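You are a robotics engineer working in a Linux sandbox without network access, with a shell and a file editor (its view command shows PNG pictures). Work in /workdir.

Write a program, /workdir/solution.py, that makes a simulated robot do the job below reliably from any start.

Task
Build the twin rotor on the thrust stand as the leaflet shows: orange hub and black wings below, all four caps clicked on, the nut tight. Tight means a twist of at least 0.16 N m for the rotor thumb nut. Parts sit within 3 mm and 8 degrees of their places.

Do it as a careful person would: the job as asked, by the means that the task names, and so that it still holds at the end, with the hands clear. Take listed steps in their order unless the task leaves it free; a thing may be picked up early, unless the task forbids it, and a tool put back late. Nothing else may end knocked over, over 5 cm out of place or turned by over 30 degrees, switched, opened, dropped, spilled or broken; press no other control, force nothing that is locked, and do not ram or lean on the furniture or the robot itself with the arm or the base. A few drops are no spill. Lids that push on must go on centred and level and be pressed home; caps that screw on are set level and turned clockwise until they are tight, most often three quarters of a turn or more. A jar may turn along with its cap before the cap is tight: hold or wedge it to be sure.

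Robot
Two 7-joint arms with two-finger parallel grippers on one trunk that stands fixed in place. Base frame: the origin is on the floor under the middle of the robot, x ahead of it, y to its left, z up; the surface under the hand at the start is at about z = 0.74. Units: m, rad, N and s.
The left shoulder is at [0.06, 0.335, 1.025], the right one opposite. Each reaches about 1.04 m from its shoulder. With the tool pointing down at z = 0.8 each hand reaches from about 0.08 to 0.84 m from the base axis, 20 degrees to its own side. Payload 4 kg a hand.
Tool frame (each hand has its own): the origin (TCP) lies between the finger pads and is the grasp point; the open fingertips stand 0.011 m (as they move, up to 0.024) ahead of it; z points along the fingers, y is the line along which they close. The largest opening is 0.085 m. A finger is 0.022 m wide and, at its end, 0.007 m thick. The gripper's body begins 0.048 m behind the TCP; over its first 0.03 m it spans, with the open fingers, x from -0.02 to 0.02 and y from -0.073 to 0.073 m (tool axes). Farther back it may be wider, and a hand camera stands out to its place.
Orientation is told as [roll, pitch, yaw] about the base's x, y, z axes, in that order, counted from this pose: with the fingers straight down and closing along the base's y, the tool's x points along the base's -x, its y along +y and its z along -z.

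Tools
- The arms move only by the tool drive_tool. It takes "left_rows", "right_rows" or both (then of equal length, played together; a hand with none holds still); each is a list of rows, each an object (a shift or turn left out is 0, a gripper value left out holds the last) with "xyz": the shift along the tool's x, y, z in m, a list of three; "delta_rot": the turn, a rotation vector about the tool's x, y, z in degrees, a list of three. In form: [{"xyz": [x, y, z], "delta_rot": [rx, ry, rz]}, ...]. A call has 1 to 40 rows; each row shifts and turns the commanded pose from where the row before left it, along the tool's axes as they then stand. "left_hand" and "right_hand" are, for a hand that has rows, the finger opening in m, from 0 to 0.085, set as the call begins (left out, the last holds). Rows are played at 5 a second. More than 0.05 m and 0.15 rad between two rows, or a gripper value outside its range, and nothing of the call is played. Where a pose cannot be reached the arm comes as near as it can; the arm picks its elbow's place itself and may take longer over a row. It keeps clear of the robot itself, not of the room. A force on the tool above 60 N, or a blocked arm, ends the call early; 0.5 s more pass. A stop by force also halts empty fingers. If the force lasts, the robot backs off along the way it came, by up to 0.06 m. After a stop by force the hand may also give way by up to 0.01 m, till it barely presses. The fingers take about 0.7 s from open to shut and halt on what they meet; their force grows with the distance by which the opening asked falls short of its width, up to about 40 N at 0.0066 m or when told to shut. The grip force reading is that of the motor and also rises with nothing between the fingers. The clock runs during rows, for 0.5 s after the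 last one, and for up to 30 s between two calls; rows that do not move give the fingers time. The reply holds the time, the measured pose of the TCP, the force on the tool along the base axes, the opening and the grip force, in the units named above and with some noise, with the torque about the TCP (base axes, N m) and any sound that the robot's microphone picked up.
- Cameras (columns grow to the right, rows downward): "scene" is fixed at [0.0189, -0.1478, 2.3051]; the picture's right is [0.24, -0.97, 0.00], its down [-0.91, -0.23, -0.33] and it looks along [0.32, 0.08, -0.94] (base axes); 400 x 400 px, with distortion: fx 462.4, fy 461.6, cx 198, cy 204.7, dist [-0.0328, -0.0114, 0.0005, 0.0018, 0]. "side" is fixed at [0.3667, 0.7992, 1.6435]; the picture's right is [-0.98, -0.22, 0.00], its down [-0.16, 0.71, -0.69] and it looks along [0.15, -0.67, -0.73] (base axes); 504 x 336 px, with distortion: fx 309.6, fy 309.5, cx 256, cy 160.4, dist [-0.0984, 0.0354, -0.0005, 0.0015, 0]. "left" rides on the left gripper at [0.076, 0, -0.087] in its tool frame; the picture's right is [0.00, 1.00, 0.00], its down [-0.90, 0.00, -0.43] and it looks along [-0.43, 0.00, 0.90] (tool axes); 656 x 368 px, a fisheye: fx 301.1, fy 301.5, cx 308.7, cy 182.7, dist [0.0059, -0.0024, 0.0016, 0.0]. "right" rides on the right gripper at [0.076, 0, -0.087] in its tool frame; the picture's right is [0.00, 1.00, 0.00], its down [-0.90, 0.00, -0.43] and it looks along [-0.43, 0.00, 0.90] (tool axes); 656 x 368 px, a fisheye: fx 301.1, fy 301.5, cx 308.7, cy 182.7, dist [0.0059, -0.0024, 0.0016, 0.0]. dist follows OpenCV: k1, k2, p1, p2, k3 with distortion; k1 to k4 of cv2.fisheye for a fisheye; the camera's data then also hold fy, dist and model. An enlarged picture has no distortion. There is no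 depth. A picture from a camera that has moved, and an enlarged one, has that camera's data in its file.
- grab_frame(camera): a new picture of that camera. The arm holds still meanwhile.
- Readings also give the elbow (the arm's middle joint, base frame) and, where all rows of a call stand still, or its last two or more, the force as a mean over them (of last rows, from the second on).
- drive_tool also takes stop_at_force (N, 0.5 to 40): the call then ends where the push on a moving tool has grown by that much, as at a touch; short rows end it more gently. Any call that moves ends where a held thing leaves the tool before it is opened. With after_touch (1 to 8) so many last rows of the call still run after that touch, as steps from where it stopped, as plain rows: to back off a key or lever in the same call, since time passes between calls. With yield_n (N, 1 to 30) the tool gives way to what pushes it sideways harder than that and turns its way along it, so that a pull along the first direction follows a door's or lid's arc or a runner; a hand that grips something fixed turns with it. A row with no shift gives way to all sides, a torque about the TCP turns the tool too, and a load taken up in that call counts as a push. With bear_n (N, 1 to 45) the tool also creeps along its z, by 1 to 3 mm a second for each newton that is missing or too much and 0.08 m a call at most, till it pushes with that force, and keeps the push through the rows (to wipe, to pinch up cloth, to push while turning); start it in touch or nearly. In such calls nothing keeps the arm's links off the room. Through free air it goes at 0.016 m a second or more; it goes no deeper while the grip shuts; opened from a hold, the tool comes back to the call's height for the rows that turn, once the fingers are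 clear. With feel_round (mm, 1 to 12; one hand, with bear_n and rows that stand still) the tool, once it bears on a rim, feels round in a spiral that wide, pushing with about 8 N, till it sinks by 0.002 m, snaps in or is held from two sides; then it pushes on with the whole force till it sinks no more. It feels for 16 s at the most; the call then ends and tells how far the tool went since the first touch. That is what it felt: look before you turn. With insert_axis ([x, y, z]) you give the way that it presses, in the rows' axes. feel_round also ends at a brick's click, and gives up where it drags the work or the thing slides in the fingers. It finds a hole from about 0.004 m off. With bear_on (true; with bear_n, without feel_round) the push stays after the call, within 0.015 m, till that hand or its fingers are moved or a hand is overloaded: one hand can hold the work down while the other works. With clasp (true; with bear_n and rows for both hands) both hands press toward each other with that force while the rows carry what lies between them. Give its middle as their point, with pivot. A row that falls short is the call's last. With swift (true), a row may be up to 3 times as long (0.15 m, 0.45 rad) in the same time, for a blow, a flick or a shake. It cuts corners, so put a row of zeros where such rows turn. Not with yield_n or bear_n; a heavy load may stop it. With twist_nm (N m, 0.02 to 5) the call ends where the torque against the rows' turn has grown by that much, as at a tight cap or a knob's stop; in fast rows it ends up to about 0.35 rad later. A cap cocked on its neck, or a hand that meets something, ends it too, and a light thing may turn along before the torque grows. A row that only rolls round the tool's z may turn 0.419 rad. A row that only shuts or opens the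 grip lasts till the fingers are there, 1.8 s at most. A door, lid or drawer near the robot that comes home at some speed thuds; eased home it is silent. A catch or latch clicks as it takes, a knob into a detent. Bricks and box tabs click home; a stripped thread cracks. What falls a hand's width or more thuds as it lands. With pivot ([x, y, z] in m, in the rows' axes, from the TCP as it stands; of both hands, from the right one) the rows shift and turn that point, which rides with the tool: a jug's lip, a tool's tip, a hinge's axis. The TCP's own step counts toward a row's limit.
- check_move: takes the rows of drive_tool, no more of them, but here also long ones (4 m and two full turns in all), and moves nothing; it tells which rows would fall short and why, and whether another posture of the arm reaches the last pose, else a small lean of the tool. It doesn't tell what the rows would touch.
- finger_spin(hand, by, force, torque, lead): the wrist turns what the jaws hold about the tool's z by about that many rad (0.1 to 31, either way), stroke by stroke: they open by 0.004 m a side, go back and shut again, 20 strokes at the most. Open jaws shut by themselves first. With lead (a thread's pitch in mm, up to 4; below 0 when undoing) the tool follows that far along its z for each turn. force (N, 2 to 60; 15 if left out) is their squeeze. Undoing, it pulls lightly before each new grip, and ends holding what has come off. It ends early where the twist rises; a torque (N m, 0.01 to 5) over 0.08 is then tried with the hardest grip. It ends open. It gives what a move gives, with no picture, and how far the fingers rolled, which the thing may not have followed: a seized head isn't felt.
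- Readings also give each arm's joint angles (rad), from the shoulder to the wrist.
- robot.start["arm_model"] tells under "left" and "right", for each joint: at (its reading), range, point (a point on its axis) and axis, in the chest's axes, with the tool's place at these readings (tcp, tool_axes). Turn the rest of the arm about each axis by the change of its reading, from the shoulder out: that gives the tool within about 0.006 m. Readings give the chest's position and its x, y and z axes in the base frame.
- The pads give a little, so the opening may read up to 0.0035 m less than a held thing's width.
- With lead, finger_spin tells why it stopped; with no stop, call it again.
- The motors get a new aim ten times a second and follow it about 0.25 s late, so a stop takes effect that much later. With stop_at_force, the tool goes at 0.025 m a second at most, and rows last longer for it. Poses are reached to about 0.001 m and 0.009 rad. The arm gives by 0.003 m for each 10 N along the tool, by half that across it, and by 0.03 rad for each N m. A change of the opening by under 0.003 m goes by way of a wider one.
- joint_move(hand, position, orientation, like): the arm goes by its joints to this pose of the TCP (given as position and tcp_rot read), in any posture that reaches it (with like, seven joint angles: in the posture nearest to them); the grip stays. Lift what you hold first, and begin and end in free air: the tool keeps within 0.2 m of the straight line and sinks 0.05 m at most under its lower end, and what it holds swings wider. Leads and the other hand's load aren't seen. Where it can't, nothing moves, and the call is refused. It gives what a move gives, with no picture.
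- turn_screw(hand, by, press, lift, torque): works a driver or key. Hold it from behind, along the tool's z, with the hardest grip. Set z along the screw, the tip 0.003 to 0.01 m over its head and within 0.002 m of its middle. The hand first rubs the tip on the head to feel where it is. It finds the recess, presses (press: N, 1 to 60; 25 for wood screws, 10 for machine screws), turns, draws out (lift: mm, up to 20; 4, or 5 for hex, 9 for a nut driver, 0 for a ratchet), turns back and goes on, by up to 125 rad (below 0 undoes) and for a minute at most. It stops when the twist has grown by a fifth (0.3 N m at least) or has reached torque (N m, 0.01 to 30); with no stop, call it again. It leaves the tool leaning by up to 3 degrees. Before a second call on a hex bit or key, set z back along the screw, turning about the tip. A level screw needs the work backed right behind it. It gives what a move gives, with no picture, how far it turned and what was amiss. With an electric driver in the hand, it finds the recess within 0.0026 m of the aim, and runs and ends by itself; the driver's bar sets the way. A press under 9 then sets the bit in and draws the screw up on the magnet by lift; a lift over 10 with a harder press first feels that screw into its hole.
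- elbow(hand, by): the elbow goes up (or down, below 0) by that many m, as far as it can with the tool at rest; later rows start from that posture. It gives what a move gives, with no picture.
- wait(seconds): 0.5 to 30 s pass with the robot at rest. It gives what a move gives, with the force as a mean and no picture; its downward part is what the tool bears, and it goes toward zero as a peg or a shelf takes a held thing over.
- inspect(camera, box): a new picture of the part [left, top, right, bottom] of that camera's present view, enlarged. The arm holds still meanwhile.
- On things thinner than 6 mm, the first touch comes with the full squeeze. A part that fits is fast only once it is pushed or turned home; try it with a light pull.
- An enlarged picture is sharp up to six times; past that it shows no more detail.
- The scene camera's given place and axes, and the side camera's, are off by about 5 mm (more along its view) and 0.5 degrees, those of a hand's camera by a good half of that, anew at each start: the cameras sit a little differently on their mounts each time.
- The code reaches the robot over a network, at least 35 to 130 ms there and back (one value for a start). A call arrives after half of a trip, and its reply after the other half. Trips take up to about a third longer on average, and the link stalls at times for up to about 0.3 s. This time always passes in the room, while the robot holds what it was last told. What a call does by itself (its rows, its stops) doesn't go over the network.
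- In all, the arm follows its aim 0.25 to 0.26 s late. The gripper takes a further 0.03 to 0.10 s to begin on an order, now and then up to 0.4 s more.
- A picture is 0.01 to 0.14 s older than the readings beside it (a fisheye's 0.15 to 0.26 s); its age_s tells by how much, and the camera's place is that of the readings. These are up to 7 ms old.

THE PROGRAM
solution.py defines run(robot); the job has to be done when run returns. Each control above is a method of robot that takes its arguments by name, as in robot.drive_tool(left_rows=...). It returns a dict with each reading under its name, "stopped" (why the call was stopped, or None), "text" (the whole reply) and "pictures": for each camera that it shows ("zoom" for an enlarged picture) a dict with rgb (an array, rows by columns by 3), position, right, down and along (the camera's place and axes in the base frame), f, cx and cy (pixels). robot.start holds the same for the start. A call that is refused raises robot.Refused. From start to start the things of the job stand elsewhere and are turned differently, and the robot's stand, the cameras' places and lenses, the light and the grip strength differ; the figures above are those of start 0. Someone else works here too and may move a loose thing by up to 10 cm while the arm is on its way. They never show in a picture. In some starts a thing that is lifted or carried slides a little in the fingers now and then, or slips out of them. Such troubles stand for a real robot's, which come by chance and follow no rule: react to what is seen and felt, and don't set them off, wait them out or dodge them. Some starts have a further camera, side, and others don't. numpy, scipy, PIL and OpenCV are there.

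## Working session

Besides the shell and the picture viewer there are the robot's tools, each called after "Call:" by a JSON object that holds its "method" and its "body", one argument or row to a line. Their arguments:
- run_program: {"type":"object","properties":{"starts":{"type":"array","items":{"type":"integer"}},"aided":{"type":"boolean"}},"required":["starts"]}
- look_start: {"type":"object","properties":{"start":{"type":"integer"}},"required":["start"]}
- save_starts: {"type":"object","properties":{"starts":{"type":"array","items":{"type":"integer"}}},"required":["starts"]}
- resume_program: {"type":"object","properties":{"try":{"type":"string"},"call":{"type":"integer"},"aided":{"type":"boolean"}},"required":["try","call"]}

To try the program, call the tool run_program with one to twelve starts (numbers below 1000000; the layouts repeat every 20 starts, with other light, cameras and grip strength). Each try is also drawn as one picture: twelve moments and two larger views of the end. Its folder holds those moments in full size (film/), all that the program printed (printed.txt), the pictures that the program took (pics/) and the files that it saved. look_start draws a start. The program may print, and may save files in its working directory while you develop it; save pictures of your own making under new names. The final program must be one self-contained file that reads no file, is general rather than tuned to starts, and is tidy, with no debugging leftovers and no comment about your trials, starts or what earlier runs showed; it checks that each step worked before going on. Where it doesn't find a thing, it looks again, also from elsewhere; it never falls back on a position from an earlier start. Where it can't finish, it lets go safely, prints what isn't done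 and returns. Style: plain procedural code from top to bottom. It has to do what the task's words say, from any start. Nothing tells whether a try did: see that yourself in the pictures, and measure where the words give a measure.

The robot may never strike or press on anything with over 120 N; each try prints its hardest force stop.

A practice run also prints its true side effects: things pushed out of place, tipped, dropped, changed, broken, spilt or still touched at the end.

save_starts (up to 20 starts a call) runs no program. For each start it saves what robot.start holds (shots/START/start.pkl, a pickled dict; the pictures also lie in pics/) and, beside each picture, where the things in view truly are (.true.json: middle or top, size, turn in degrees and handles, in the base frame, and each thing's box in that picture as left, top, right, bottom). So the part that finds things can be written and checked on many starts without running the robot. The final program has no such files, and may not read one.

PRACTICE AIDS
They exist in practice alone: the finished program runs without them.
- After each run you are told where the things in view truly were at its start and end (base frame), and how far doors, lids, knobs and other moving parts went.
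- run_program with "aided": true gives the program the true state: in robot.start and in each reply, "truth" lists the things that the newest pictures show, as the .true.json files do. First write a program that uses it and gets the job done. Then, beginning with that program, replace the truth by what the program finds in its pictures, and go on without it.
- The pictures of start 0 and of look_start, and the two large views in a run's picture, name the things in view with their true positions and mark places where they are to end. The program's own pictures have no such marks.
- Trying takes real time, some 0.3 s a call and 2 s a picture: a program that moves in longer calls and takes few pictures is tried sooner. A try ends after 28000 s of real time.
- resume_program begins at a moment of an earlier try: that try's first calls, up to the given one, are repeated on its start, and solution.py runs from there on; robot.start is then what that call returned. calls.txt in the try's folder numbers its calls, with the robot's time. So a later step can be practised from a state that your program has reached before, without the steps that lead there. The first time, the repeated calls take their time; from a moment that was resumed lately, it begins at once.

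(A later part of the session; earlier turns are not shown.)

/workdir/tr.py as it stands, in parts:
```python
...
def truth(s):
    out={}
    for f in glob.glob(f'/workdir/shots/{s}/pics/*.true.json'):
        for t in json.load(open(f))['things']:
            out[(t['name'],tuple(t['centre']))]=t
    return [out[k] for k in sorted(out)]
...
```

```bash
cd /workdir && cut -c1-220 runs/015_start6/detail.txt
```

```text
[0/0 c0 #0] checkpoint 0
[84/112 c37 #15] left [ 0.65 -3.12 -1.59 -0.33  0.58  6.74 -1.39  1.49  0.91] [554.8 -29.9 740.0 | -0.0 0.0 -0.1]
[110/146 c48 #20] right [ 0.66  1.03  0.94 -4.52  0.57  1.72 -0.72  0.46  0.02] [555.1 -29.8 740.6 | -0.0 0.0 0.1]
[110/197 c48 #20] leaflet 0.76 [711. 298.]; rest 0.81 [556. 293.]; rest 0.80 [ 582. -287.]; motor 0.80 [ 387. -246.]; motor 0.76 [ 475. -186.]; orange hub 0.86 [407. 114.]; black wing 0.94 [461. 470.]; black wing 0.92 [5
[110/217 c50 #20] motor right tilt +38 grip 3 cost 2.5 from [474.8 -185.8 739.9 | 0.0 -0.0 0.0] to stand
[144/224 c52 #21]    seen [475.6 -185.5 740.0 | 0.0 -0.0 0.0] 0.94 moved [0.8 0.3 0.1 | 0.0 -0.0 -0.0]
[148/228 c53 #21]    SETBACK stopped in row 18 (right hand): the force on the tool changed by as much as was asked
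[191/312 c78 #31] leaflet 0.76 [711. 298.]; rest 0.82 [557. 293.]; rest 0.78 [ 583. -287.]; motor 0.82 [ 387. -246.]; motor 0.81 [ 517. -157.]; orange hub 0.84 [407. 114.]; black wing 0.95 [461. 470.]; black wing 0.90 [5
[191/333 c80 #31] motor left tilt +38 grip 3 cost 2.5 from [517.4 -156.6 739.9 | 0.0 -0.0 0.0] to stand
[222/344 c82 #32]    seen [518.3 -155.4 739.7 | 0.0 0.0 0.0] 0.95 moved [1.0 1.3 -0.2 | 0.0 0.0 0.0]
[228/351 c84 #32]    shut 42.6 [0.3 0.  0.1] 28.7 [-0.3 -1.0 0.2 | 0.1 0.2 -0.1]
[236/369 c87 #33]    held [-0.1 -0.2 0.2 | -0.0 -0.0 -0.0] 0.85 slid [-0.3 -0.3 0.2 | -0.2 -1.0 -0.0] 0.94
[244/381 c89 #33]    lower to -3.0: [0.2 -0.3 142.2 | -0.2 -0.1 0.0] [-1.4  3.  -0.4] STOP 
[247/388 c91 #33]    lower to -3.0: [0.7 0.1 142.1 | -0.2 0.2 -0.0] [-0.4 -0.3 -1.2] STOP 
[257/406 c93 #33]    lower to -3.0: [-0.2 0.1 -0.0 | -0.2 0.2 0.0] [-0.3  1.1  3.4]  
[262/416 c97 #34]    after [-0.3 -0.2 -0.5 | 0.0 0.0 -0.0] 0.88
[272/426 c99 #34] checkpoint 1
[272/427 c101 #34] orange hub right tilt -38 grip 35 cost 2.8 from [407.2 113.9 740.0 | 0.0 0.0 170.5] to stand
[278/435 c103 #35]    seen [406.6 114.8 739.9 | 0.0 0.0 170.4] 0.92 moved [0.8 -0.8 -0.0 | 0.0 -0.0 -0.0]
[285/441 c105 #35]    shut 22.2 [ 0.4 -0.9 -0.2] 28.6 [0.5 1.5 0.6 | -0.2 -0.1 -0.1]
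[294/459 c108 #36]    held [-0.2 -0.1 -0.0 | 0.0 -0.0 -0.2] 0.88 slid [-0.1 -0.0 -0.1 | 0.2 -0.2 -0.1] 0.91
[308/477 c111 #36]    lower to -3.0: [0.4 0.1 -0.1 | 0.0 0.0 0.0] [-1.3  2.5  5.4]  
[312/486 c115 #37]    hub [0.2 -0.4 60.0 | -0.0 0.0 -90.0] 0.78
[312/486 c115 #37]    after [0.0 0.0 -0.1 | 0.0 -0.0 0.0] 0.78
[321/495 c118 #37] checkpoint 2
[321/524 c120 #37] white wing right tilt +0 grip 6 cost 2.1 from [612.6 -138.6 740.6 | -0.0 0.4 -95.5] to TABLE [390.0 130.0 740.0 | 0.0 0.0 90.0]
[344/535 c124 #39]    seen [612.7 -138.2 739.9 | -2.7 -1.1 -95.3] 0.81 moved [-0.3 0.0 -0.7 | -2.7 -1.5 0.2]
[350/542 c126 #39]    shut 16.6 [-0.6  0.2 -0.1] 29.1 [0.4 -0.5 -0.1 | 0.0 -0.1 -0.0]
[367/571 c130 #39]    lower to -4.0: [0.2 -0.8 0.3 | -0.0 -0.2 -0.2] [ 0.  -0.3  0.7] STOP 
[376/606 c135 #39] nut left tilt +0 grip 0 cost 1.6 from [389.3 -28.5 739.9 | -0.0 -0.0 0.0] to TABLE [350.0 -130.0 740.0 | 0.0 0.0 0.0]
[394/614 c137 #40]    seen [389.5 -28.6 739.9 | 0.0 -0.0 0.0] 0.86 moved [0.2 -0.0 -0.1 | 0.0 -0.0 0.0]
[401/622 c139 #40]    shut 31.8 [-0.3 -0.7  0.2] 28.2 [0.1 0.7 -2.2 | -0.1 -0.1 -0.1]
[415/646 c142 #40]    lower to -4.0: [-0.1 -0.7 -0.0 | -0.1 -0.0 0.0] [-0.5 -0.9  3.1]  
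[424/691 c148 #40] black wing left tilt +15 grip 0 cost 5.4 from [461.4 470.3 740.9 | -0.0 2.6 -146.4] to orange hub
[449/704 c152 #42]    seen [460.4 470.9 741.3 | -1.5 2.4 -146.4] 0.81 moved [0.5 -1.1 0.4 | -1.5 -0.1 0.0]
[455/711 c154 #42]    shut 15.8 [-0.5 -0.5  0.3] 29.1 [0.1 -0.8 -0.7 | 0.1 0.0 -0.2]
[464/731 c157 #43]    held [0.1 -0.2 -0.2 | -0.0 -0.0 -0.6] 0.92 slid [1.1 -0.2 0.4 | -0.1 -0.3 -0.4] 0.97
[464/731 c157 #43]    hub [0.1 -0.1 60.0 | -0.0 0.0 -90.3] 0.69
[472/744 c159 #43]    lower to -3.0: [0.1 0.9 -0.1 | 0.0 -0.2 0.0] [ 0.5 -0.4  1.6]  
[475/750 c162 #44]    hub [-0.3 -0.0 60.0 | -0.0 0.0 -89.4] 0.68
[475/750 c162 #44]    after [-0.0 0.0 0.4 | -0.0 3.5 -0.2] 0.88
[481/756 c164 #44] checkpoint 3
[481/757 c166 #44] black wing left tilt +15 grip 0 cost 4.9 from [546.5 302.7 745.9 | -0.0 5.0 -102.5] to orange hub
[487/767 c170 #46]    seen [545.1 303.0 747.3 | -1.7 5.2 -102.6] 0.99 moved [-0.2 -1.5 1.5 | -1.7 0.1 -0.1]
[494/773 c172 #46]    shut 16.0 [0.  0.3 0.5] 28.9 [-0.0 -0.0 -0.2 | -0.0 0.0 0.2]
[507/797 c175 #47]    held [-0.2 -0.1 0.3 | -0.0 0.0 -0.5] 0.91 slid [-0.4 -0.2 0.3 | -0.2 0.1 -0.3] 0.94
[507/797 c175 #47]    hub [0.1 -0.1 60.0 | -0.0 0.0 -89.1] 0.53
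[514/812 c177 #47]    lower to -3.0: [-0.2 -0.8 0.2 | -0.2 0.1 -0.1] [-0.1  0.4  4. ]  
[519/821 c181 #48]    hub [0.4 -0.0 60.0 | -0.0 0.0 -89.2] 0.77
[519/821 c181 #48]    after [-0.2 0.1 0.3 | -0.0 2.6 0.2] 0.92
[526/829 c183 #48] checkpoint 4
[526/836 c185 #48] cap right tilt +25 grip 2 cost 2.6 from [378.5 27.7 740.0 | 0.0 -0.0 0.0] to orange hub
[536/845 c187 #49]    seen [379.1 28.1 739.9 | 0.0 -0.0 0.0] 0.96 moved [0.6 0.3 -0.0 | 0.0 -0.0 0.0]
[543/853 c189 #49]    shut 16.2 [ 0.   0.  -0.2] 28.6 [0.2 -0.5 0.5 | 0.0 0.0 -0.2]
[552/870 c192 #50]    held [-0.1 0.0 0.1 | 0.0 0.0 0.0] 0.84 slid [-0.3 0.0 -0.1 | 0.0 -4.2 -0.0] 1.00
[552/870 c192 #50]    hub [-0.0 -0.1 60.0 | -0.0 0.0 -88.9] 0.71
[558/883 c194 #50]    lower to -3.0: [-0.5 1.6 1.1 | 0.1 0.2 0.0] [-1.3 -0.4  7.5]  
[560/889 c195 #50]    lower to -12.0: [-0.7 1.6 -0.5 | 0.5 0.6 0.1] [-3.2 -1.3 19.4]  heard: snap
[565/898 c199 #51]    hub [-0.0 -0.0 60.0 | -0.0 0.0 -88.8] 0.72
[565/898 c199 #51]    after [-0.0 0.0 0.4 | 0.0 -0.0 -0.0] 0.88
[571/906 c201 #51] checkpoint 5
[571/914 c203 #51] cap left tilt +25 grip 2 cost 2.8 from [610.5 162.6 739.9 | 0.0 -0.0 0.0] to orange hub
[580/923 c205 #52]    seen [610.8 163.5 739.9 | 0.0 -0.0 0.0] 0.99 moved [0.3 0.9 -0.0 | 0.0 -0.0 0.0]
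[586/930 c207 #52]    shut 15.9 [ 0.1 -0.6 -0.3] 28.6 [-0.0 -0.9 -0.1 | 0.1 0.1 -0.2]
[594/949 c210 #53]    held [-0.0 -0.1 0.0 | -0.0 0.0 -0.0] 0.77 slid [-3.1 -0.3 -1.6 | -0.2 1.1 -0.0] 0.94
[594/949 c210 #53]    hub [0.2 0.1 60.0 | -0.0 0.0 -90.4] 0.61
[600/964 c212 #53]    lower to -3.0: [-2.0 0.2 -0.4 | -0.0 0.2 0.1] [-0.1 -3.2  2.7]  
[603/972 c213 #53]    lower to -12.0: [-2.6 -0.4 -1.9 | -0.3 0.5 -0.0] [-2.7 -0.9 15. ]  heard: snap
[607/983 c217 #54]    hub [0.3 0.0 60.0 | -0.0 0.0 -88.7] 0.81
[607/983 c217 #54]    after [-0.0 0.1 0.1 | 0.0 -0.0 -0.0] 0.98
[615/991 c219 #54] checkpoint 6
[615/995 c221 #54] spacer left tilt -38 grip 7 cost 2.8 from [461.3 -128.4 740.0 | 0.0 -0.0 0.0] to stand
[622/1003 c223 #55]    seen [461.7 -128.1 739.9 | -0.0 -0.0 0.0] 0.63 moved [0.3 0.3 -0.0 | -0.0 -0.0 0.0]
[628/1010 c225 #55]    shut 22.0 [-0.3  0.6 -0.2] 29.1 [0.3 0.2 0.1 | 0.0 0.1 -0.2]
[636/1025 c228 #56]    held [-0.1 0.1 0.0 | 0.0 0.0 0.0] 0.76 slid [-0.3 0.0 0.2 | 0.0 0.1 0.0] 0.82
[648/1045 c231 #56]    lower to -3.0: [0.1 0.3 0.0 | -0.1 -0.1 -0.2] [0.  1.5 3.2]  
[652/1054 c235 #57]    after [-0.0 -0.0 0.4 | 0.0 -0.0 -0.0] 1.00
[660/1061 c237 #57] checkpoint 7
[660/1064 c239 #57] motor left tilt -38 grip 7 cost 2.8 from [386.8 -245.7 740.0 | -0.0 -0.0 0.0] to stand
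[667/1072 c241 #58]    seen [387.2 -245.9 739.9 | -0.0 -0.0 0.0] 1.00 moved [0.5 -0.2 -0.0 | -0.0 -0.0 0.0]
[674/1078 c243 #58]    shut 43.6 [-0.3  0.1 -0.2] 28.9 [-0.1 0.3 0.1 | -0.0 -0.0 -0.1]
[682/1094 c246 #59]    held [-0.1 0.4 -0.1 | -0.0 0.0 0.0] 0.99 slid [-0.1 0.5 -0.2 | -0.0 0.1 0.0] 0.99
[693/1114 c249 #59]    lower to -3.0: [0.1 0.6 0.1 | -0.1 0.1 0.1] [-0.4  1.9  5.7]  
[698/1123 c253 #60]    after [0.1 0.5 -0.7 | -0.0 0.0 -0.0] 0.87
[704/1130 c255 #60] checkpoint 8
[704/1132 c257 #60] blue hub right tilt -15 grip 25 cost 2.9 from [353.5 -390.6 739.9 | -0.0 0.0 103.8] to stand
[709/1138 c259 #61]    seen [353.8 -390.6 739.9 | -0.0 0.0 103.5] 0.89 moved [0.0 -0.2 -0.0 | -0.0 0.0 -0.2]
[716/1144 c261 #61]    shut 21.7 [-0.3  0.6 -0.2] 29.3 [0.6 -0.3 0.3 | 0.0 0.1 0.1]
[726/1162 c264 #62]    held [-0.1 -0.0 -0.0 | -0.0 -0.1 0.1] 0.91 slid [-0.1 -0.0 0.1 | 0.0 -0.3 0.1] 0.92
[736/1177 c266 #62]    lower to -3.0: [-0.3 -0.0 -0.2 | -0.1 -0.0 -0.2] [ 0.7 -0.2  3.9]  
[741/1188 c270 #63]    hub [0.5 0.0 134.0 | -0.0 -0.0 179.9] 0.86
[741/1188 c270 #63]    after [-0.2 0.0 0.0 | 0.0 -0.0 -0.1] 0.89
[747/1195 c272 #63] checkpoint 9
[747/1211 c274 #63] white wing left tilt -15 grip 12 cost 3.8 from [390.8 130.2 740.3 | 0.0 -0.2 89.8] to blue hub
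[762/1221 c278 #65]    seen [390.0 130.6 741.2 | 0.9 2.5 89.7] 0.98 moved [0.4 0.8 1.0 | 0.9 2.7 -0.1]
[768/1227 c280 #65]    shut 16.0 [-0.2 -0.6 -0.2] 28.9 [0.5 0.4 0.6 | -0.1 -0.0 -0.2]
[777/1244 c283 #66]    held [-0.0 0.3 -0.0 | 0.0 0.0 -0.4] 0.97 slid [0.0 0.4 -0.1 | 0.0 0.1 -0.3] 0.94
[777/1244 c283 #66]    hub [0.4 -0.4 134.0 | -0.0 -0.0 179.6] 0.86
[784/1257 c285 #66]    lower to -3.0: [-0.0 1.1 0.5 | 0.1 0.2 -0.1] [-1.4  0.2  4.4]  
[789/1268 c289 #67]    hub [0.1 -0.3 134.0 | -0.0 -0.0 -179.7] 0.82
[789/1268 c289 #67]    after [0.0 0.0 0.3 | -0.0 2.1 -0.5] 0.88
[795/1275 c291 #67] checkpoint 10
[795/1277 c293 #67] white wing right tilt +0 grip 6 cost 5.1 from [699.6 -135.5 740.9 | -0.0 2.7 79.5] to blue hub
[802/1288 c297 #69]    seen [699.8 -135.6 741.4 | -0.6 2.5 79.5] 0.98 moved [-0.1 -0.2 0.4 | -0.6 -0.2 0.1]
[808/1295 c299 #69]    shut 15.9 [-0.1 -0.2  0.7] 28.9 [0.1 -0.3 -0.2 | -0.1 -0.2 0.0]
[817/1311 c302 #70]    held [-0.0 -0.0 0.1 | -0.0 0.0 0.2] 0.95 slid [-0.1 -0.0 0.1 | -0.0 0.4 0.3] 0.96
[817/1312 c302 #70]    hub [-0.1 0.0 134.0 | -0.0 -0.0 -179.3] 0.67
[824/1327 c304 #70]    lower to -3.0: [0.2 0.6 3.8 | 0.1 -0.2 -0.1] [-2.4 -2.2  7.2]  
[827/1336 c306 #70]    lower to -3.0: [0.1 0.8 3.6 | 0.1 -0.2 -0.1] [-2.4 -0.9  7.9]  
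[829/1344 c308 #70]    lower to -3.0: [-0.7 0.7 3.6 | -0.0 -0.1 0.1] [-3.5 -2.4  9.4]  
[831/1352 c310 #70]    lower to -3.0: [1.1 0.7 3.4 | 0.1 -0.3 -0.1] [-1.7 -0.6  8.8]  
[833/1360 c312 #70]    lower to -3.0: [0.1 -0.1 3.5 | -0.0 -0.1 0.1] [-3.4 -3.3  8.6]  
[836/1369 c314 #70]    lower to -3.0: [0.2 1.6 3.4 | 0.1 -0.3 -0.1] [-2.3 -0.4  8.1]  
[839/1381 c317 #71]    held [0.0 -0.0 0.0 | -0.0 0.0 0.1] 0.99 slid [1.0 -0.1 1.1 | -0.0 -0.2 0.1] 0.98
[839/1381 c317 #71]    hub [-0.1 0.0 134.0 | -0.0 -0.0 179.4] 0.71
[847/1395 c319 #71]    lower to -3.0: [0.2 0.6 3.6 | -0.0 -0.2 0.1] [-1.5 -1.6  8.5]  
[849/1403 c321 #71]    lower to -3.0: [0.1 0.7 3.5 | -0.0 -0.0 0.1] [-2.3 -1.2  8. ]  
[851/1412 c323 #71]    lower to -3.0: [-0.8 0.7 3.4 | -0.0 0.0 0.1] [-2.3 -1.6  9.7]  
[853/1420 c325 #71]    lower to -3.0: [1.0 0.6 3.4 | 0.1 -0.3 0.0] [ 0.2 -0.4  7.2]  
[856/1429 c327 #71]    lower to -3.0: [0.2 -0.3 3.4 | -0.0 -0.2 0.1] [-2.1 -1.2  8.3]  
[858/1438 c329 #71]    lower to -3.0: [0.2 1.6 3.4 | 0.1 -0.2 0.1] [-1.4 -0.8  7.8]  
[861/1447 c331 #71]    SETBACK it doesn't go on
[878/1470 c336 #71]    lower to -4.0: [-0.2 0.5 0.0 | -0.0 0.1 -0.0] [ 0.  -0.1 -0.1] STOP 
[923/1555 c361 #81] leaflet 0.76 [711. 298.]; rest 0.94 [556. 293.]; rest 0.91 [ 583. -287.]; white wing 0.96 [391. 230.]; cap 0.96 [ 460. -262.]; cap 0.93 [ 690. -174.]; panel 0.65 [ 823. -104.]; nut 0.85 [ 351. -131.]
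[923/1568 c363 #81] white wing left tilt +0 grip 6 cost 5.5 from [391.1 229.9 740.4 | -0.0 2.7 -90.5] to blue hub
[943/1579 c367 #83]    seen [390.5 230.0 741.4 | 0.7 2.3 -90.5] 0.99 moved [-0.1 -0.6 1.0 | 0.7 -0.4 0.1]
[949/1586 c369 #83]    shut 16.2 [-0.4  1.1 -0.1] 28.9 [-0.3 -1.0 0.1 | 0.1 0.0 0.0]
[958/1602 c372 #84]    held [-0.0 -0.3 0.1 | -0.0 0.0 0.0] 0.91 slid [0.7 -0.3 0.8 | -0.1 -0.0 -0.1] 0.92
[958/1602 c372 #84]    hub [-0.2 -0.2 134.0 | -0.0 -0.0 178.2] 0.74
[965/1618 c374 #84]    lower to -3.0: [0.7 -0.7 4.1 | -0.2 -0.1 0.1] [-2.7  2.   9.8]  
[968/1630 c376 #84]    lower to -3.0: [0.5 -0.4 3.9 | -0.1 -0.1 0.1] [-2.6  0.8  9.3]  
[971/1644 c378 #84]    lower to -3.0: [-0.4 -0.8 3.9 | -0.2 0.2 0.1] [-4.   2.   8.2]  
[974/1656 c380 #84]    lower to -3.0: [1.1 -0.2 3.6 | -0.2 -0.2 0.2] [0.3 0.9 8.6]  
[977/1665 c382 #84]    lower to -3.0: [0.2 -1.2 3.5 | -0.2 -0.1 0.2] [-1.5 -0.5  8.1]  
[979/1673 c384 #84]    lower to -3.0: [0.3 0.5 3.5 | -0.1 -0.1 0.2] [-1.2  1.6  7.6]  
[982/1684 c387 #85]    held [0.0 -0.1 0.0 | -0.0 0.0 -0.0] 0.92 slid [1.0 -0.1 1.1 | 0.0 -0.1 -0.1] 0.92
[982/1684 c387 #85]    hub [-0.1 -0.1 134.0 | -0.0 -0.0 177.8] 0.66
[990/1699 c389 #85]    lower to -3.0: [0.4 -0.4 4.3 | -0.1 0.1 0.0] [0.6 0.2 0.6] STOP 
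[994/1712 c391 #85]    lower to -3.0: [0.6 -0.4 4.4 | -0.3 -0.1 -0.0] [0.  0.8 0.9] STOP 
[997/1722 c393 #85]    lower to -3.0: [-0.1 -0.5 4.6 | -0.3 -0.1 -0.0] [-1.6  1.   1.3] STOP 
[1000/1733 c395 #85]    lower to -3.0: [1.3 -0.1 3.7 | -0.5 -0.2 -0.0] [0.1 0.2 8.7]  
[1002/1742 c397 #85]    lower to -3.0: [0.5 -1.1 3.7 | -0.5 -0.2 -0.0] [-2.   0.6  9.3]  
[1005/1750 c399 #85]    lower to -3.0: [0.3 0.3 3.7 | -0.3 0.1 -0.2] [-3.   2.2  9.4]  
[1008/1758 c401 #85]    SETBACK it doesn't go on
[1021/1774 c405 #85]    lower to -4.0: [-0.6 -0.9 -0.2 | 0.0 0.1 -0.2] [ 0.3 -1.   0.3] STOP 
[1071/1846 c433 #95] leaflet 0.76 [711. 298.]; rest 0.93 [556. 293.]; rest 0.91 [ 583. -287.]; white wing 0.97 [391. 229.]; cap 0.96 [ 460. -262.]; cap 0.92 [ 690. -174.]; panel 0.67 [ 823. -104.]; nut 0.85 [ 351. -131.]
[1071/1855 c435 #95] white wing right tilt -25 grip 16 cost 5.6 from [390.6 228.9 741.3 | -0.0 2.6 89.7] to blue hub
[1091/1864 c439 #97]    seen [390.5 228.9 739.9 | 1.0 1.6 89.9] 0.97 moved [0.1 0.1 -1.4 | 1.0 -1.0 0.2]
[1097/1870 c441 #97]    shut 15.7 [-0.3  0.3  1.4] 28.9 [-1.7 0.8 0.9 | -0.3 -0.2 0.0]
[1109/1887 c444 #98]    held [-0.0 0.1 0.0 | 0.0 -0.0 0.1] 0.88 slid [0.4 -0.0 2.0 | -0.0 0.5 0.2] 0.89
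[1109/1887 c444 #98]    hub [-0.0 0.0 134.0 | -0.0 -0.0 159.8] 0.00
[1116/1902 c446 #98]    lower to -3.0: [0.6 0.4 2.2 | 0.2 -0.3 0.1] [-3.2 -0.2  9.8]  
[1118/1908 c447 #98]    squared by 2.2
[1123/1919 c451 #99]    hub [-0.0 0.0 134.0 | -0.0 -0.0 -179.4] 0.82
[1123/1919 c451 #99]    after [-0.0 0.0 0.1 | 0.0 -0.3 0.9] 0.33
[1128/1923 c453 #99] checkpoint 11
[1128/1927 c455 #99] cap right tilt -15 grip 5 cost 2.4 from [689.9 -174.5 740.0 | -0.0 -0.0 0.0] to blue hub
[1134/1933 c457 #100]    seen [690.1 -174.6 739.9 | -0.0 0.0 0.0] 1.00 moved [0.2 -0.1 -0.0 | 0.0 0.0 0.0]
[1140/1938 c459 #100]    shut 15.5 [1.2 0.5 0.1] 29.1 [0.9 0.7 -0.0 | 0.0 0.2 -0.0]
[1147/1949 c462 #101]    held [-0.1 -0.0 -0.1 | -0.0 -0.0 0.0] 0.98 slid [0.3 -0.0 -0.6 | 0.1 -1.3 0.0] 1.00
[1147/1949 c462 #101]    hub [-0.1 0.2 134.0 | -0.0 0.0 -176.7] 0.68
[1153/1961 c464 #101]    lower to -3.0: [-0.5 -0.6 0.9 | -0.0 0.1 -0.2] [-1.6 -0.1  6.4]  
[1155/1970 c465 #101]    lower to -12.0: [-0.3 -1.1 -0.6 | -0.1 0.4 -0.2] [-6.8 -2.7 18.9]  heard: snap
[1157/1979 c466 #101]    squared by -3.3
[1161/1986 c469 #102]    hub [0.1 0.1 134.0 | -0.0 -0.0 178.9] 0.86
[1161/1986 c469 #102]    after [0.1 0.1 -0.4 | -0.0 0.0 -0.0] 1.00
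[1166/1990 c471 #102] checkpoint 12
[1166/1993 c473 #102] cap right tilt +0 grip 0 cost 2.7 from [460.3 -261.6 740.0 | -0.0 -0.0 0.0] to blue hub
[1173/1999 c475 #103]    seen [460.9 -261.5 740.0 | -0.0 0.0 0.0] 0.96 moved [0.5 0.1 -0.0 | 0.0 0.0 0.0]
[1179/2005 c477 #103]    shut 15.5 [-0.5  0.4 -0.6] 28.5 [1.1 0.2 0.4 | -0.1 -0.1 -0.0]
[1185/2016 c480 #104]    held [-0.0 -0.0 0.0 | -0.0 0.0 -0.0] 0.85 slid [-2.4 0.0 -3.7 | 0.0 -5.1 0.0] 1.00
[1185/2017 c480 #104]    hub [0.1 0.1 134.0 | -0.0 -0.0 179.0] 0.68
[1191/2028 c482 #104]    lower to -3.0: [1.5 0.2 4.6 | -0.2 -0.1 0.1] [-0.3  0.   1.7] STOP 
[1195/2038 c484 #104]    lower to -3.0: [1.3 0.7 4.3 | -0.2 -0.1 0.0] [1.2 1.  1.9] STOP 
[1199/2047 c486 #104]    lower to -3.0: [1.7 0.3 4.2 | -0.2 -0.1 0.0] [ 1.1 -0.2  1.9] STOP 
[1203/2056 c488 #104]    lower to -3.0: [1.9 0.2 4.5 | -0.1 -0.2 0.0] [0.  0.  1.5] STOP 
[1207/2066 c490 #104]    lower to -3.0: [1.1 0.2 4.5 | 0.1 -0.6 0.1] [ 0.4 -0.3  1.1] STOP 
[1211/2075 c492 #104]    lower to -3.0: [0.7 0.4 4.3 | 0.2 -0.1 0.1] [0.5 0.6 1.6] STOP 
[1214/2083 c495 #105]    held [0.0 0.0 -0.0 | 0.0 0.0 0.0] 1.00 slid [0.5 0.1 0.7 | 0.0 0.6 0.0] 1.00
[1214/2083 c495 #105]    hub [0.0 0.0 134.0 | -0.0 -0.0 178.5] 0.74
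[1220/2094 c497 #105]    lower to -3.0: [-1.0 0.6 3.4 | -0.2 0.1 0.1] [-0.4 -1.6  1.4] STOP 
[1224/2103 c499 #105]    lower to -3.0: [-0.6 0.4 3.7 | -0.2 0.1 0.1] [-0.6 -0.8  0.8] STOP 
[1227/2114 c501 #105]    lower to -3.0: [0.8 0.5 4.3 | 0.0 -0.3 0.2] [ 0.3 -0.8  2.4] STOP 
[1231/2124 c503 #105]    lower to -3.0: [-1.2 0.5 -3.1 | 0.0 -0.0 0.2] [-3.1 -0.4  4. ]  
[1233/2133 c504 #105]    lower to -12.0: [-2.2 1.1 -3.8 | 0.1 -0.0 0.0] [-9.1 -2.8 14.6]  heard: snap
[1238/2144 c508 #106]    hub [0.0 0.1 134.0 | -0.0 -0.0 178.4] 0.70
[1238/2144 c508 #106]    after [0.0 0.1 1.0 | 0.0 -0.0 -0.0] 0.57
[1243/2148 c510 #106] checkpoint 13
[1243/2151 c512 #106] panel right tilt -25 grip 6 cost 3.9 from [823.1 -103.6 739.9 | 0.0 0.0 -11.4] to stand
[1249/2158 c514 #107]    seen [823.1 -103.6 739.8 | 0.0 0.0 -11.6] 0.95 moved [0.1 -0.0 -0.1 | -0.0 0.0 -0.2]
[1255/2163 c516 #107]    shut 23.9 [ 0.9 -0.1  1.6] 29.0 [-0.4 0.6 -0.3 | -0.1 0.1 -0.0]
[1264/2177 c519 #108]    held [0.0 0.0 -0.1 | -0.0 -0.0 0.0] 0.96 slid [0.1 0.1 -0.2 | -0.0 -0.2 -0.0] 0.96
[1272/2189 c521 #108]    lower to -3.0: [0.2 -0.3 -0.3 | -0.2 0.1 -0.1] [-0.1 -1.   4.8]  
[1277/2199 c525 #109]    after [0.4 -0.3 -0.4 | 0.0 -0.0 -0.1] 0.95
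[1285/2205 c528 #109] checkpoint 14
[1285/2207 c530 #109] nut left tilt +0 grip 0 cost 2.1 from [350.7 -131.1 740.0 | -0.0 -0.0 0.0] to stand
[1291/2213 c532 #110]    seen [350.8 -131.6 739.9 | -0.0 -0.0 0.0] 0.82 moved [0.1 -0.5 -0.1 | -0.0 -0.0 0.0]
[1297/2219 c534 #110]    shut 32.0 [ 0.4  0.5 -0.1] 28.6 [-0.5 0.1 0.8 | 0.2 -0.0 -0.1]
[1306/2237 c537 #111]    held [0.0 -0.2 -0.0 | 0.0 -0.0 0.0] 0.70 slid [-0.3 -0.3 -0.7 | -0.0 -0.4 0.0] 0.78
[1311/2244 c539 #111]    lower to 9.5: [-0.4 -0.1 7.9 | 0.2 0.0 -0.0] [ 0.4 -0.3 -0.2] STOP 
[1376/2327 c540 #111]    spin [-0.6 0.6 4.0 | 0.0 0.7 140.0] [0.5 0.4 0. ] 0.0478 
      fingers rolled: 16.406 / strokes: 6
[1435/2388 c541 #111]    spin [0.3 -0.1 1.1 | 0.5 0.3 129.7] [-0.6  0.2  0.5] 0.0474 
      fingers rolled: 12.741 / strokes: 5
[1439/2392 c543 #111]    SETBACK the arm fell short
```

```bash
cd /workdir && cat devutil.py tr.py; grep -h "held\|^\[.*\] [a-z]" runs/015_start0/detail.txt runs/015_start19/detail.txt | grep -v "checkpoint\|leaflet" | cut -c1-150
```

```text
def overlay(model, place, picture, screens=(), colour=(0,255,0), im=None):
    im = picture['image'].copy() if im is None else im
    pts, _ = visible_edges(model, place, picture, screens)
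    for u, v in pixels(picture, carried(place, pts)):
        cv2.circle(im, (int(round(u*16)), int(round(v*16))), 14, colour, -1, cv2.LINE_AA, 4)
    return im
def show(ims, cols=None, size=None, name='/workdir/mont.png'):
    if size: ims=[cv2.resize(i,None,fx=size/max(i.shape[:2]),fy=size/max(i.shape[:2]),interpolation=cv2.INTER_AREA) for i in ims]
    cols=cols or len(ims); H=max(i.shape[0] for i in ims); W=max(i.shape[1] for i in ims)
    ims=[np.pad(i,((0,H-i.shape[0]),(0,W-i.shape[1]),(0,0))) for i in ims]
    while len(ims)%cols: ims.append(ims[0]*0)
    cv2.imwrite(name,np.vstack([np.hstack(ims[i:i+cols]) for i in range(0,len(ims),cols)])[:,:,::-1])
def fmt(T):
    return '[%.1f %.1f %.1f | %.1f %.1f %.1f]' % (*(T[:3,3]*1000), *Rotation.from_matrix(T[:3,:3]).as_euler('xyz',degrees=True))
def topview(things, title=''):
    S=things[0]['place']; im=np.full((420,620,3),150,np.uint8)
    COL={'motor':(120,60,0),'cap':(255,0,0),'nut':(255,220,0),'panel':(100,30,30),'orange hub':(255,120,0),'blue hub':(0,0,255),'black wing':(0,0,0),'white wing':(255,255,255),'spacer':(0,200,200),'rest':(200,160,90),'stand':(70,70,70),'leaflet':(230,230,200)}
    for t in sorted(things,key=lambda t:t['kind'] not in FURNITURE):
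        if t['kind']=='wall': continue
        for so in SHAPES[t['kind']]['bulk']:
            p=carried(t['place'],skin([so],.004))-S[:3,3]
            uv=np.c_[310-p[:,1]*520,230-p[:,0]*650*.8]
            cv2.fillConvexPoly(im,cv2.convexHull((uv*16).astype(np.int32)),COL[t['kind']],cv2.LINE_AA,4)
    cv2.putText(im,title,(5,20),0,.6,(0,0,0),2)
    return im
import json,glob
def truth(s):
    out={}
    for f in glob.glob(f'/workdir/shots/{s}/pics/*.true.json'):
        for t in json.load(open(f))['things']:
            out[(t['name'],tuple(t['centre']))]=t
    return [out[k] for k in sorted(out)]
if __name__=='__main__':
  for s in range(20):
    print(s,'; '.join(f"{''.join(w[:2] for w in t['name'].split())} {t['centre'][0]:.2f},{t['centre'][1]:.2f}"+(f",{t['centre'][2]:.3f},y{t['yaw']:.0f},t{t['tilt']}" if 'wing' in t['name'] else f",y{t['yaw']:.0f}" if 'hub' in t['name'] else '')+('' if t['tilt']==0 or 'wing' in t['name'] else ' TILT') for t in truth(s)))
  print({k for s in range(20) for t in truth(s) for k in t})
  print({(t['name'],tuple(t['size']),t['centre'][2]) for s in range(20) for t in truth(s)})
[73/102 c36 #15] left [ 0.82 -0.93  4.31 -1.65  1.14  0.35  1.62  1.13 -1.26] [555.1 20.1 740.6 | -0.0 -0.0 0.1]
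[101/137 c48 #20] right [-0.25 -2.23  1.49 -3.16  3.84 -1.58  1.67  0.82 -1.99] [555.2 20.0 739.8 | -0.0 -0.0 0.0]
[101/217 c50 #20] motor left tilt +38 grip 3 cost 2.4 from [479.5 124.0 740.0 | -0.0 -0.0 0.0] to stand
[150/242 c57 #22]    held [-0.1 -0.0 0.2 | 0.0 -0.0 -0.0] 0.91 slid [-0.7 0.0 0.1 | 0.1 -0.5 -0.0] 0.94
[180/286 c70 #23] orange hub right tilt -38 grip 35 cost 2.8 from [617.5 228.4 739.7 | -0.0 -0.0 18.4] to stand
[203/319 c77 #25]    held [-0.2 0.1 -0.1 | 0.0 -0.0 -0.1] 0.89 slid [-0.2 0.2 -0.3 | 0.2 -0.2 -0.1] 0.89
[228/382 c88 #26] panel left tilt -15 grip 5 cost 2.7 from [757.3 2.6 739.9 | 0.0 0.0 70.7] to TABLE [410.0 -250.0 740.0 | 0.0 0.0 45.0]
[273/449 c100 #27] nut left tilt -15 grip 5 cost 1.6 from [648.8 32.6 740.1 | 0.0 0.0 0.0] to TABLE [650.0 270.0 740.0 | 0.0 0.0 0.0]
[316/515 c112 #28] black wing right tilt +15 grip 0 cost 3.9 from [314.7 59.9 741.0 | -0.0 2.2 0.7] to orange hub
[354/552 c121 #31]    held [-0.1 0.0 0.1 | -0.0 0.1 -0.3] 0.98 slid [-0.3 -0.0 0.1 | -0.0 0.5 -0.2] 0.99
[372/583 c131 #32] black wing left tilt +15 grip 0 cost 4.5 from [470.5 316.3 739.8 | -0.0 1.5 79.1] to orange hub
[393/617 c140 #35]    held [-0.2 -0.0 0.3 | -0.0 0.0 -0.1] 0.99 slid [-0.1 -0.0 0.5 | 0.0 0.2 -0.1] 0.99
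[412/655 c150 #36] cap right tilt -25 grip 6 cost 2.5 from [476.2 -16.5 740.0 | -0.0 -0.0 0.0] to orange hub
[436/693 c157 #38]    held [0.0 0.0 -0.0 | 0.0 -0.0 0.0] 0.98 slid [0.2 0.1 -0.9 | 0.0 -0.4 0.0] 0.95
[455/734 c168 #39] cap left tilt +25 grip 2 cost 2.8 from [361.8 118.6 740.0 | 0.0 0.0 0.0] to orange hub
[477/765 c175 #41]    held [-0.0 0.1 0.0 | 0.0 0.0 0.0] 0.94 slid [-1.7 0.0 -1.0 | 0.0 -2.1 -0.0] 0.98
[498/802 c186 #42] spacer left tilt -38 grip 7 cost 2.8 from [477.5 -71.2 740.0 | 0.0 -0.0 0.0] to stand
[518/835 c193 #44]    held [0.1 0.0 -0.0 | 0.0 -0.0 -0.0] 0.58 slid [-1.9 -0.0 -8.8 | -0.0 3.2 0.0] 0.69
[540/873 c203 #45] motor left tilt +38 grip 3 cost 2.4 from [381.5 -42.6 740.0 | 0.0 -0.0 0.0] to stand
[560/907 c210 #47]    held [-0.1 -0.0 0.3 | 0.0 -0.0 -0.0] 0.91 slid [-0.4 -0.0 0.3 | 0.1 -0.1 -0.0] 0.84
[582/951 c221 #48] blue hub right tilt -15 grip 25 cost 2.6 from [614.0 -453.1 739.7 | -0.0 0.0 102.5] to stand
[605/988 c228 #50]    held [0.2 -0.0 0.1 | 0.0 0.0 0.0] 0.86 slid [0.8 -0.0 -0.8 | 0.0 -0.3 0.0] 0.88
[624/1035 c238 #51] white wing right tilt -15 grip 12 cost 3.9 from [472.8 -354.2 740.9 | -0.0 2.5 -115.2] to blue hub
[652/1069 c247 #54]    held [0.0 0.1 0.0 | 0.0 0.0 -0.2] 0.84 slid [-0.8 -0.0 2.7 | 0.0 1.6 -0.0] 0.94
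[669/1101 c257 #55] white wing right tilt -25 grip 16 cost 6.1 from [767.6 -199.3 741.0 | 0.0 2.5 -71.7] to blue hub
[693/1138 c266 #58]    held [-0.1 0.3 0.1 | -0.0 0.0 -0.7] 0.84 slid [0.6 0.4 3.8 | 0.0 2.1 -0.7] 0.87
[711/1173 c276 #59] cap left tilt -15 grip 5 cost 2.8 from [333.4 -173.1 740.0 | -0.0 0.0 0.0] to blue hub
[733/1207 c283 #61]    held [0.0 0.1 0.0 | 0.0 -0.0 0.0] 1.00 slid [0.6 0.0 -0.6 | -0.0 -1.4 0.0] 1.00
[752/1250 c294 #62] cap left tilt +0 grip 0 cost 3.1 from [560.5 419.1 740.0 | 0.0 -0.0 0.0] to blue hub
[772/1279 c301 #64]    held [-0.1 0.0 0.1 | -0.0 0.0 -0.0] 0.78 slid [-2.6 0.0 -3.5 | 0.0 -3.8 0.0] 1.00
[800/1362 c316 #65]    held [0.0 0.0 0.0 | 0.0 -0.0 -0.0] 1.00 slid [0.6 0.0 0.6 | 0.0 -0.3 -0.0] 1.00
[882/1560 c362 #75] cap right tilt +0 grip 0 cost 2.5 from [412.9 -90.1 740.0 | -0.0 -0.0 0.0] to blue hub
[913/1591 c369 #77]    held [-0.1 -0.0 0.0 | -0.0 0.0 -0.0] 0.71 slid [-2.8 -0.0 -3.7 | 0.0 -4.0 0.0] 0.96
[931/1634 c380 #78] panel left tilt -15 grip 5 cost 3.1 from [412.1 -250.2 739.7 | -0.0 -0.0 45.3] to stand
[953/1669 c387 #80]    held [-0.0 0.0 0.0 | 0.0 0.0 0.4] 0.90 slid [-0.1 0.0 0.4 | 0.0 -0.2 0.4] 0.87
[973/1700 c399 #81] nut left tilt +0 grip 0 cost 2.2 from [651.2 270.3 739.9 | -0.0 -0.0 0.0] to stand
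[992/1725 c406 #83]    held [0.0 0.0 -0.0 | -0.0 -0.0 0.0] 0.84 slid [-3.4 0.0 -3.4 | 0.0 3.0 -0.0] 0.89
[76/102 c37 #15] left [-1.01 -0.03  3.   -1.25 -0.6   1.89 -1.54  0.84 -2.15] [454.9 120.0 739.8 | -0.0 -0.0 -0.0]
[106/139 c49 #20] right [-0.03  0.59 -1.05  2.46  0.97  0.98 -0.59 -0.03 -2.09] [455.0 120.2 740.2 | -0.0 -0.0 0.1]
[106/218 c51 #20] motor left tilt +38 grip 3 cost 2.3 from [347.0 114.0 740.0 | -0.0 -0.0 0.0] to stand
[156/250 c58 #22]    held [-0.1 0.0 0.2 | 0.0 -0.1 -0.0] 0.81 slid [-1.0 0.1 0.0 | 0.1 -0.7 -0.0] 0.95
[183/291 c69 #23] orange hub left tilt +38 grip 15 cost 2.9 from [566.0 379.8 739.6 | -0.0 -0.0 119.6] to stand
[204/325 c76 #25]    held [-0.1 -0.0 0.2 | 0.0 -0.0 -0.1] 0.86 slid [-0.1 -0.0 0.1 | 0.0 -0.4 -0.1] 0.89
[230/387 c86 #26] black wing left tilt +15 grip 0 cost 3.6 from [364.4 261.3 740.7 | 0.0 3.0 -7.4] to orange hub
[261/422 c95 #29]    held [0.2 -0.0 -0.2 | -0.0 -0.0 0.1] 0.97 slid [0.1 -0.0 -0.3 | -0.0 0.4 0.1] 0.99
[282/457 c107 #30] black wing left tilt +15 grip 0 cost 5.0 from [352.0 331.1 744.6 | 0.0 -0.0 85.4] to orange hub
[308/492 c116 #33]    held [0.1 -0.0 -0.2 | -0.0 0.0 0.1] 0.98 slid [-2.2 0.1 -1.8 | 0.0 0.2 -0.1] 0.97
[325/526 c126 #34] cap left tilt +25 grip 2 cost 2.8 from [569.6 226.8 739.9 | 0.0 -0.0 0.0] to orange hub
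[347/562 c133 #36]    held [-0.1 -0.0 0.1 | 0.0 0.0 0.0] 0.91 slid [-0.7 0.0 -0.5 | 0.0 -1.1 -0.0] 0.96
[366/604 c144 #37] cap right tilt +25 grip 2 cost 2.7 from [255.7 192.4 740.0 | 0.0 -0.0 0.0] to orange hub
[392/646 c151 #39]    held [-0.0 -0.0 0.0 | 0.0 0.0 -0.0] 0.61 slid [-2.4 0.2 -1.4 | 0.1 -4.9 -0.0] 1.00
[414/689 c162 #40] spacer left tilt -38 grip 7 cost 3.2 from [570.3 302.1 739.8 | -0.0 0.0 0.0] to stand
[433/722 c169 #42]    held [-0.1 -0.1 -0.0 | -0.0 0.0 -0.0] 0.50 slid [2.3 -0.1 0.9 | -0.0 -7.6 0.0] 0.61
[461/774 c183 #43] motor left tilt -38 grip 7 cost 2.2 from [562.6 136.9 739.8 | -0.0 -0.0 0.0] to stand
[481/800 c190 #45]    held [-0.0 -0.0 0.0 | -0.0 0.0 -0.0] 0.97 slid [0.3 -0.1 0.1 | -0.0 -1.0 0.0] 0.97
[503/839 c201 #46] blue hub left tilt +0 grip 0 cost 2.0 from [336.8 -3.8 739.9 | -0.0 0.0 136.2] to stand
[526/875 c208 #48]    held [-0.4 0.1 0.2 | 0.0 -0.0 0.1] 0.83 slid [-1.1 0.2 0.2 | 0.1 0.6 0.1] 0.84
[546/930 c218 #49] white wing left tilt +15 grip 0 cost 4.1 from [393.1 -249.1 740.4 | 0.0 -3.1 82.2] to blue hub
[579/975 c227 #52]    held [0.1 -0.1 -0.1 | -0.0 -0.0 0.5] 0.77 slid [0.7 -0.1 0.0 | -0.1 -0.6 0.3] 0.85
[610/1065 c245 #53] white wing right tilt -15 grip 12 cost 3.8 from [585.5 -196.5 740.0 | 0.0 0.1 168.1] to blue hub
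[630/1093 c254 #56]    held [-0.1 -0.2 -0.0 | -0.0 0.0 0.3] 1.00 slid [-0.2 -0.2 -0.1 | -0.0 0.6 0.1] 0.98
[650/1144 c265 #57] cap left tilt +0 grip 0 cost 2.9 from [301.2 -193.3 740.0 | -0.0 -0.0 0.0] to blue hub
[673/1172 c272 #59]    held [-0.1 -0.0 0.1 | -0.0 0.0 0.0] 0.69 slid [-2.8 0.0 -3.7 | 0.0 -3.8 -0.0] 0.98
[693/1221 c283 #60] cap right tilt +38 grip 3 cost 3.9 from [234.6 -299.0 740.0 | -0.0 -0.0 0.0] to blue hub
[716/1252 c290 #62]    held [-0.1 -0.0 0.2 | 0.0 0.0 0.0] 0.69 slid [-1.4 0.1 -0.1 | 0.0 -3.1 -0.0] 0.98
[739/1307 c301 #63] panel left tilt -15 grip 5 cost 3.5 from [718.8 92.9 739.7 | 0.0 0.0 48.3] to stand
[759/1334 c308 #65]    held [0.1 -0.1 0.2 | -0.0 0.1 -3.3] 0.78 slid [0.1 -0.1 0.6 | -0.0 1.0 -3.1] 0.96
[776/1365 c318 #66] nut right tilt +0 grip 0 cost 2.3 from [443.4 -348.5 740.0 | 0.0 -0.0 0.0] to stand
[795/1394 c325 #68]    held [0.1 0.1 -0.1 | 0.0 -0.0 0.0] 0.85 slid [-0.4 0.2 -0.6 | -0.1 -0.5 0.0] 0.92
```

```bash
cd /workdir && python -c "
from tr import truth
for t in truth(1)[:30]: print(t)
" | cut -c1-250 | head -12; ls runs; ls runs/015_start1 | head -30 | tr '\n' ' '; nproc; free -g
```

```text
{'name': 'black rotor wing', 'centre': [0.478, 0.475, 0.744], 'size': [0.159, 0.033, 0.012], 'yaw': -75.0, 'tilt': 3, 'foot_top_z': [0.734, 0.754], 'box': [432, 113, 511, 149]}
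{'name': 'black rotor wing', 'centre': [0.575, 0.4, 0.744], 'size': [0.159, 0.033, 0.012], 'yaw': 99.0, 'tilt': 3, 'foot_top_z': [0.734, 0.754], 'box': [389, 167, 466, 192]}
{'name': 'blue rotor hub', 'centre': [0.474, -0.409, 0.757], 'size': [0.092, 0.023, 0.034], 'yaw': -35.0, 'tilt': 0, 'foot_top_z': [0.74, 0.774], 'box': [36, 120, 57, 162]}
{'name': 'orange rotor hub', 'centre': [0.29, 0.247, 0.757], 'size': [0.092, 0.023, 0.034], 'yaw': 37.0, 'tilt': 0, 'foot_top_z': [0.74, 0.774], 'box': [332, -15, 381, 41]}
{'name': 'pin cap', 'centre': [0.265, 0.352, 0.747], 'size': [0.016, 0.016, 0.014], 'yaw': -111.0, 'tilt': 0, 'foot_top_z': [0.74, 0.754], 'box': [413, -3, 427, 10]}
{'name': 'pin cap', 'centre': [0.269, -0.407, 0.747], 'size': [0.016, 0.016, 0.014], 'yaw': -61.0, 'tilt': 0, 'foot_top_z': [0.74, 0.754], 'box': [27, 45, 38, 57]}
{'name': 'pin cap', 'centre': [0.342, 0.119, 0.747], 'size': [0.016, 0.016, 0.014], 'yaw': 18.0, 'tilt': 0, 'foot_top_z': [0.74, 0.754], 'box': [267, 40, 279, 50]}
{'name': 'pin cap', 'centre': [0.461, -0.114, 0.747], 'size': [0.016, 0.016, 0.014], 'yaw': 0.0, 'tilt': 0, 'foot_top_z': [0.74, 0.754], 'box': [144, 119, 155, 130]}
{'name': 'ring motor', 'centre': [0.371, -0.275, 0.75], 'size': [0.044, 0.044, 0.02], 'yaw': -89.0, 'tilt': 0, 'foot_top_z': [0.74, 0.76], 'box': [64, 73, 90, 101]}
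{'name': 'ring motor', 'centre': [0.55, -0.002, 0.75], 'size': [0.044, 0.044, 0.02], 'yaw': 149.0, 'tilt': 0, 'foot_top_z': [0.74, 0.76], 'box': [198, 155, 224, 183]}
{'name': 'rotor thumb nut', 'centre': [0.585, 0.112, 0.748], 'size': [0.032, 0.032, 0.016], 'yaw': -107.0, 'tilt': 0, 'foot_top_z': [0.74, 0.756], 'box': [265, 177, 283, 196]}
{'name': 'solar panel', 'centre': [0.649, -0.1, 0.748], 'size': [0.08, 0.08, 0.016], 'yaw': -61.0, 'tilt': 0, 'foot_top_z': [0.74, 0.756], 'box': [150, 190, 200, 236]}
002_start0
003_start0
004_start0
005_start0
006_start0
007_start0
008_start0
010_start0
010_start1
010_start11
010_start13
010_start14
010_start17
010_start19
010_start4
010_start6
010_start7
010_start8
010_start9
011_start0
011_start11
011_start13
011_start6
012_start0
012_start1
012_start19
012_start6
013_start0
014_start0
015_start0
015_start1
015_start19
015_start6
calls.txt detail.txt film film.png pics printed.txt replies.txt s001.pkl s002.pkl s003.pkl s004.pkl s005.pkl s006.pkl s007.pkl s008.pkl s009.pkl s010.pkl s011.pkl s012.pkl s013.pkl s014.pkl s015.pkl s016.pkl s017.pkl s018.pkl s019.pkl s020.pkl s021.pkl s022.pkl s023.pkl 2
               total        used        free      shared  buff/cache   available
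Mem:               3           0           3           0           0           3
Swap:              0           0           0
```

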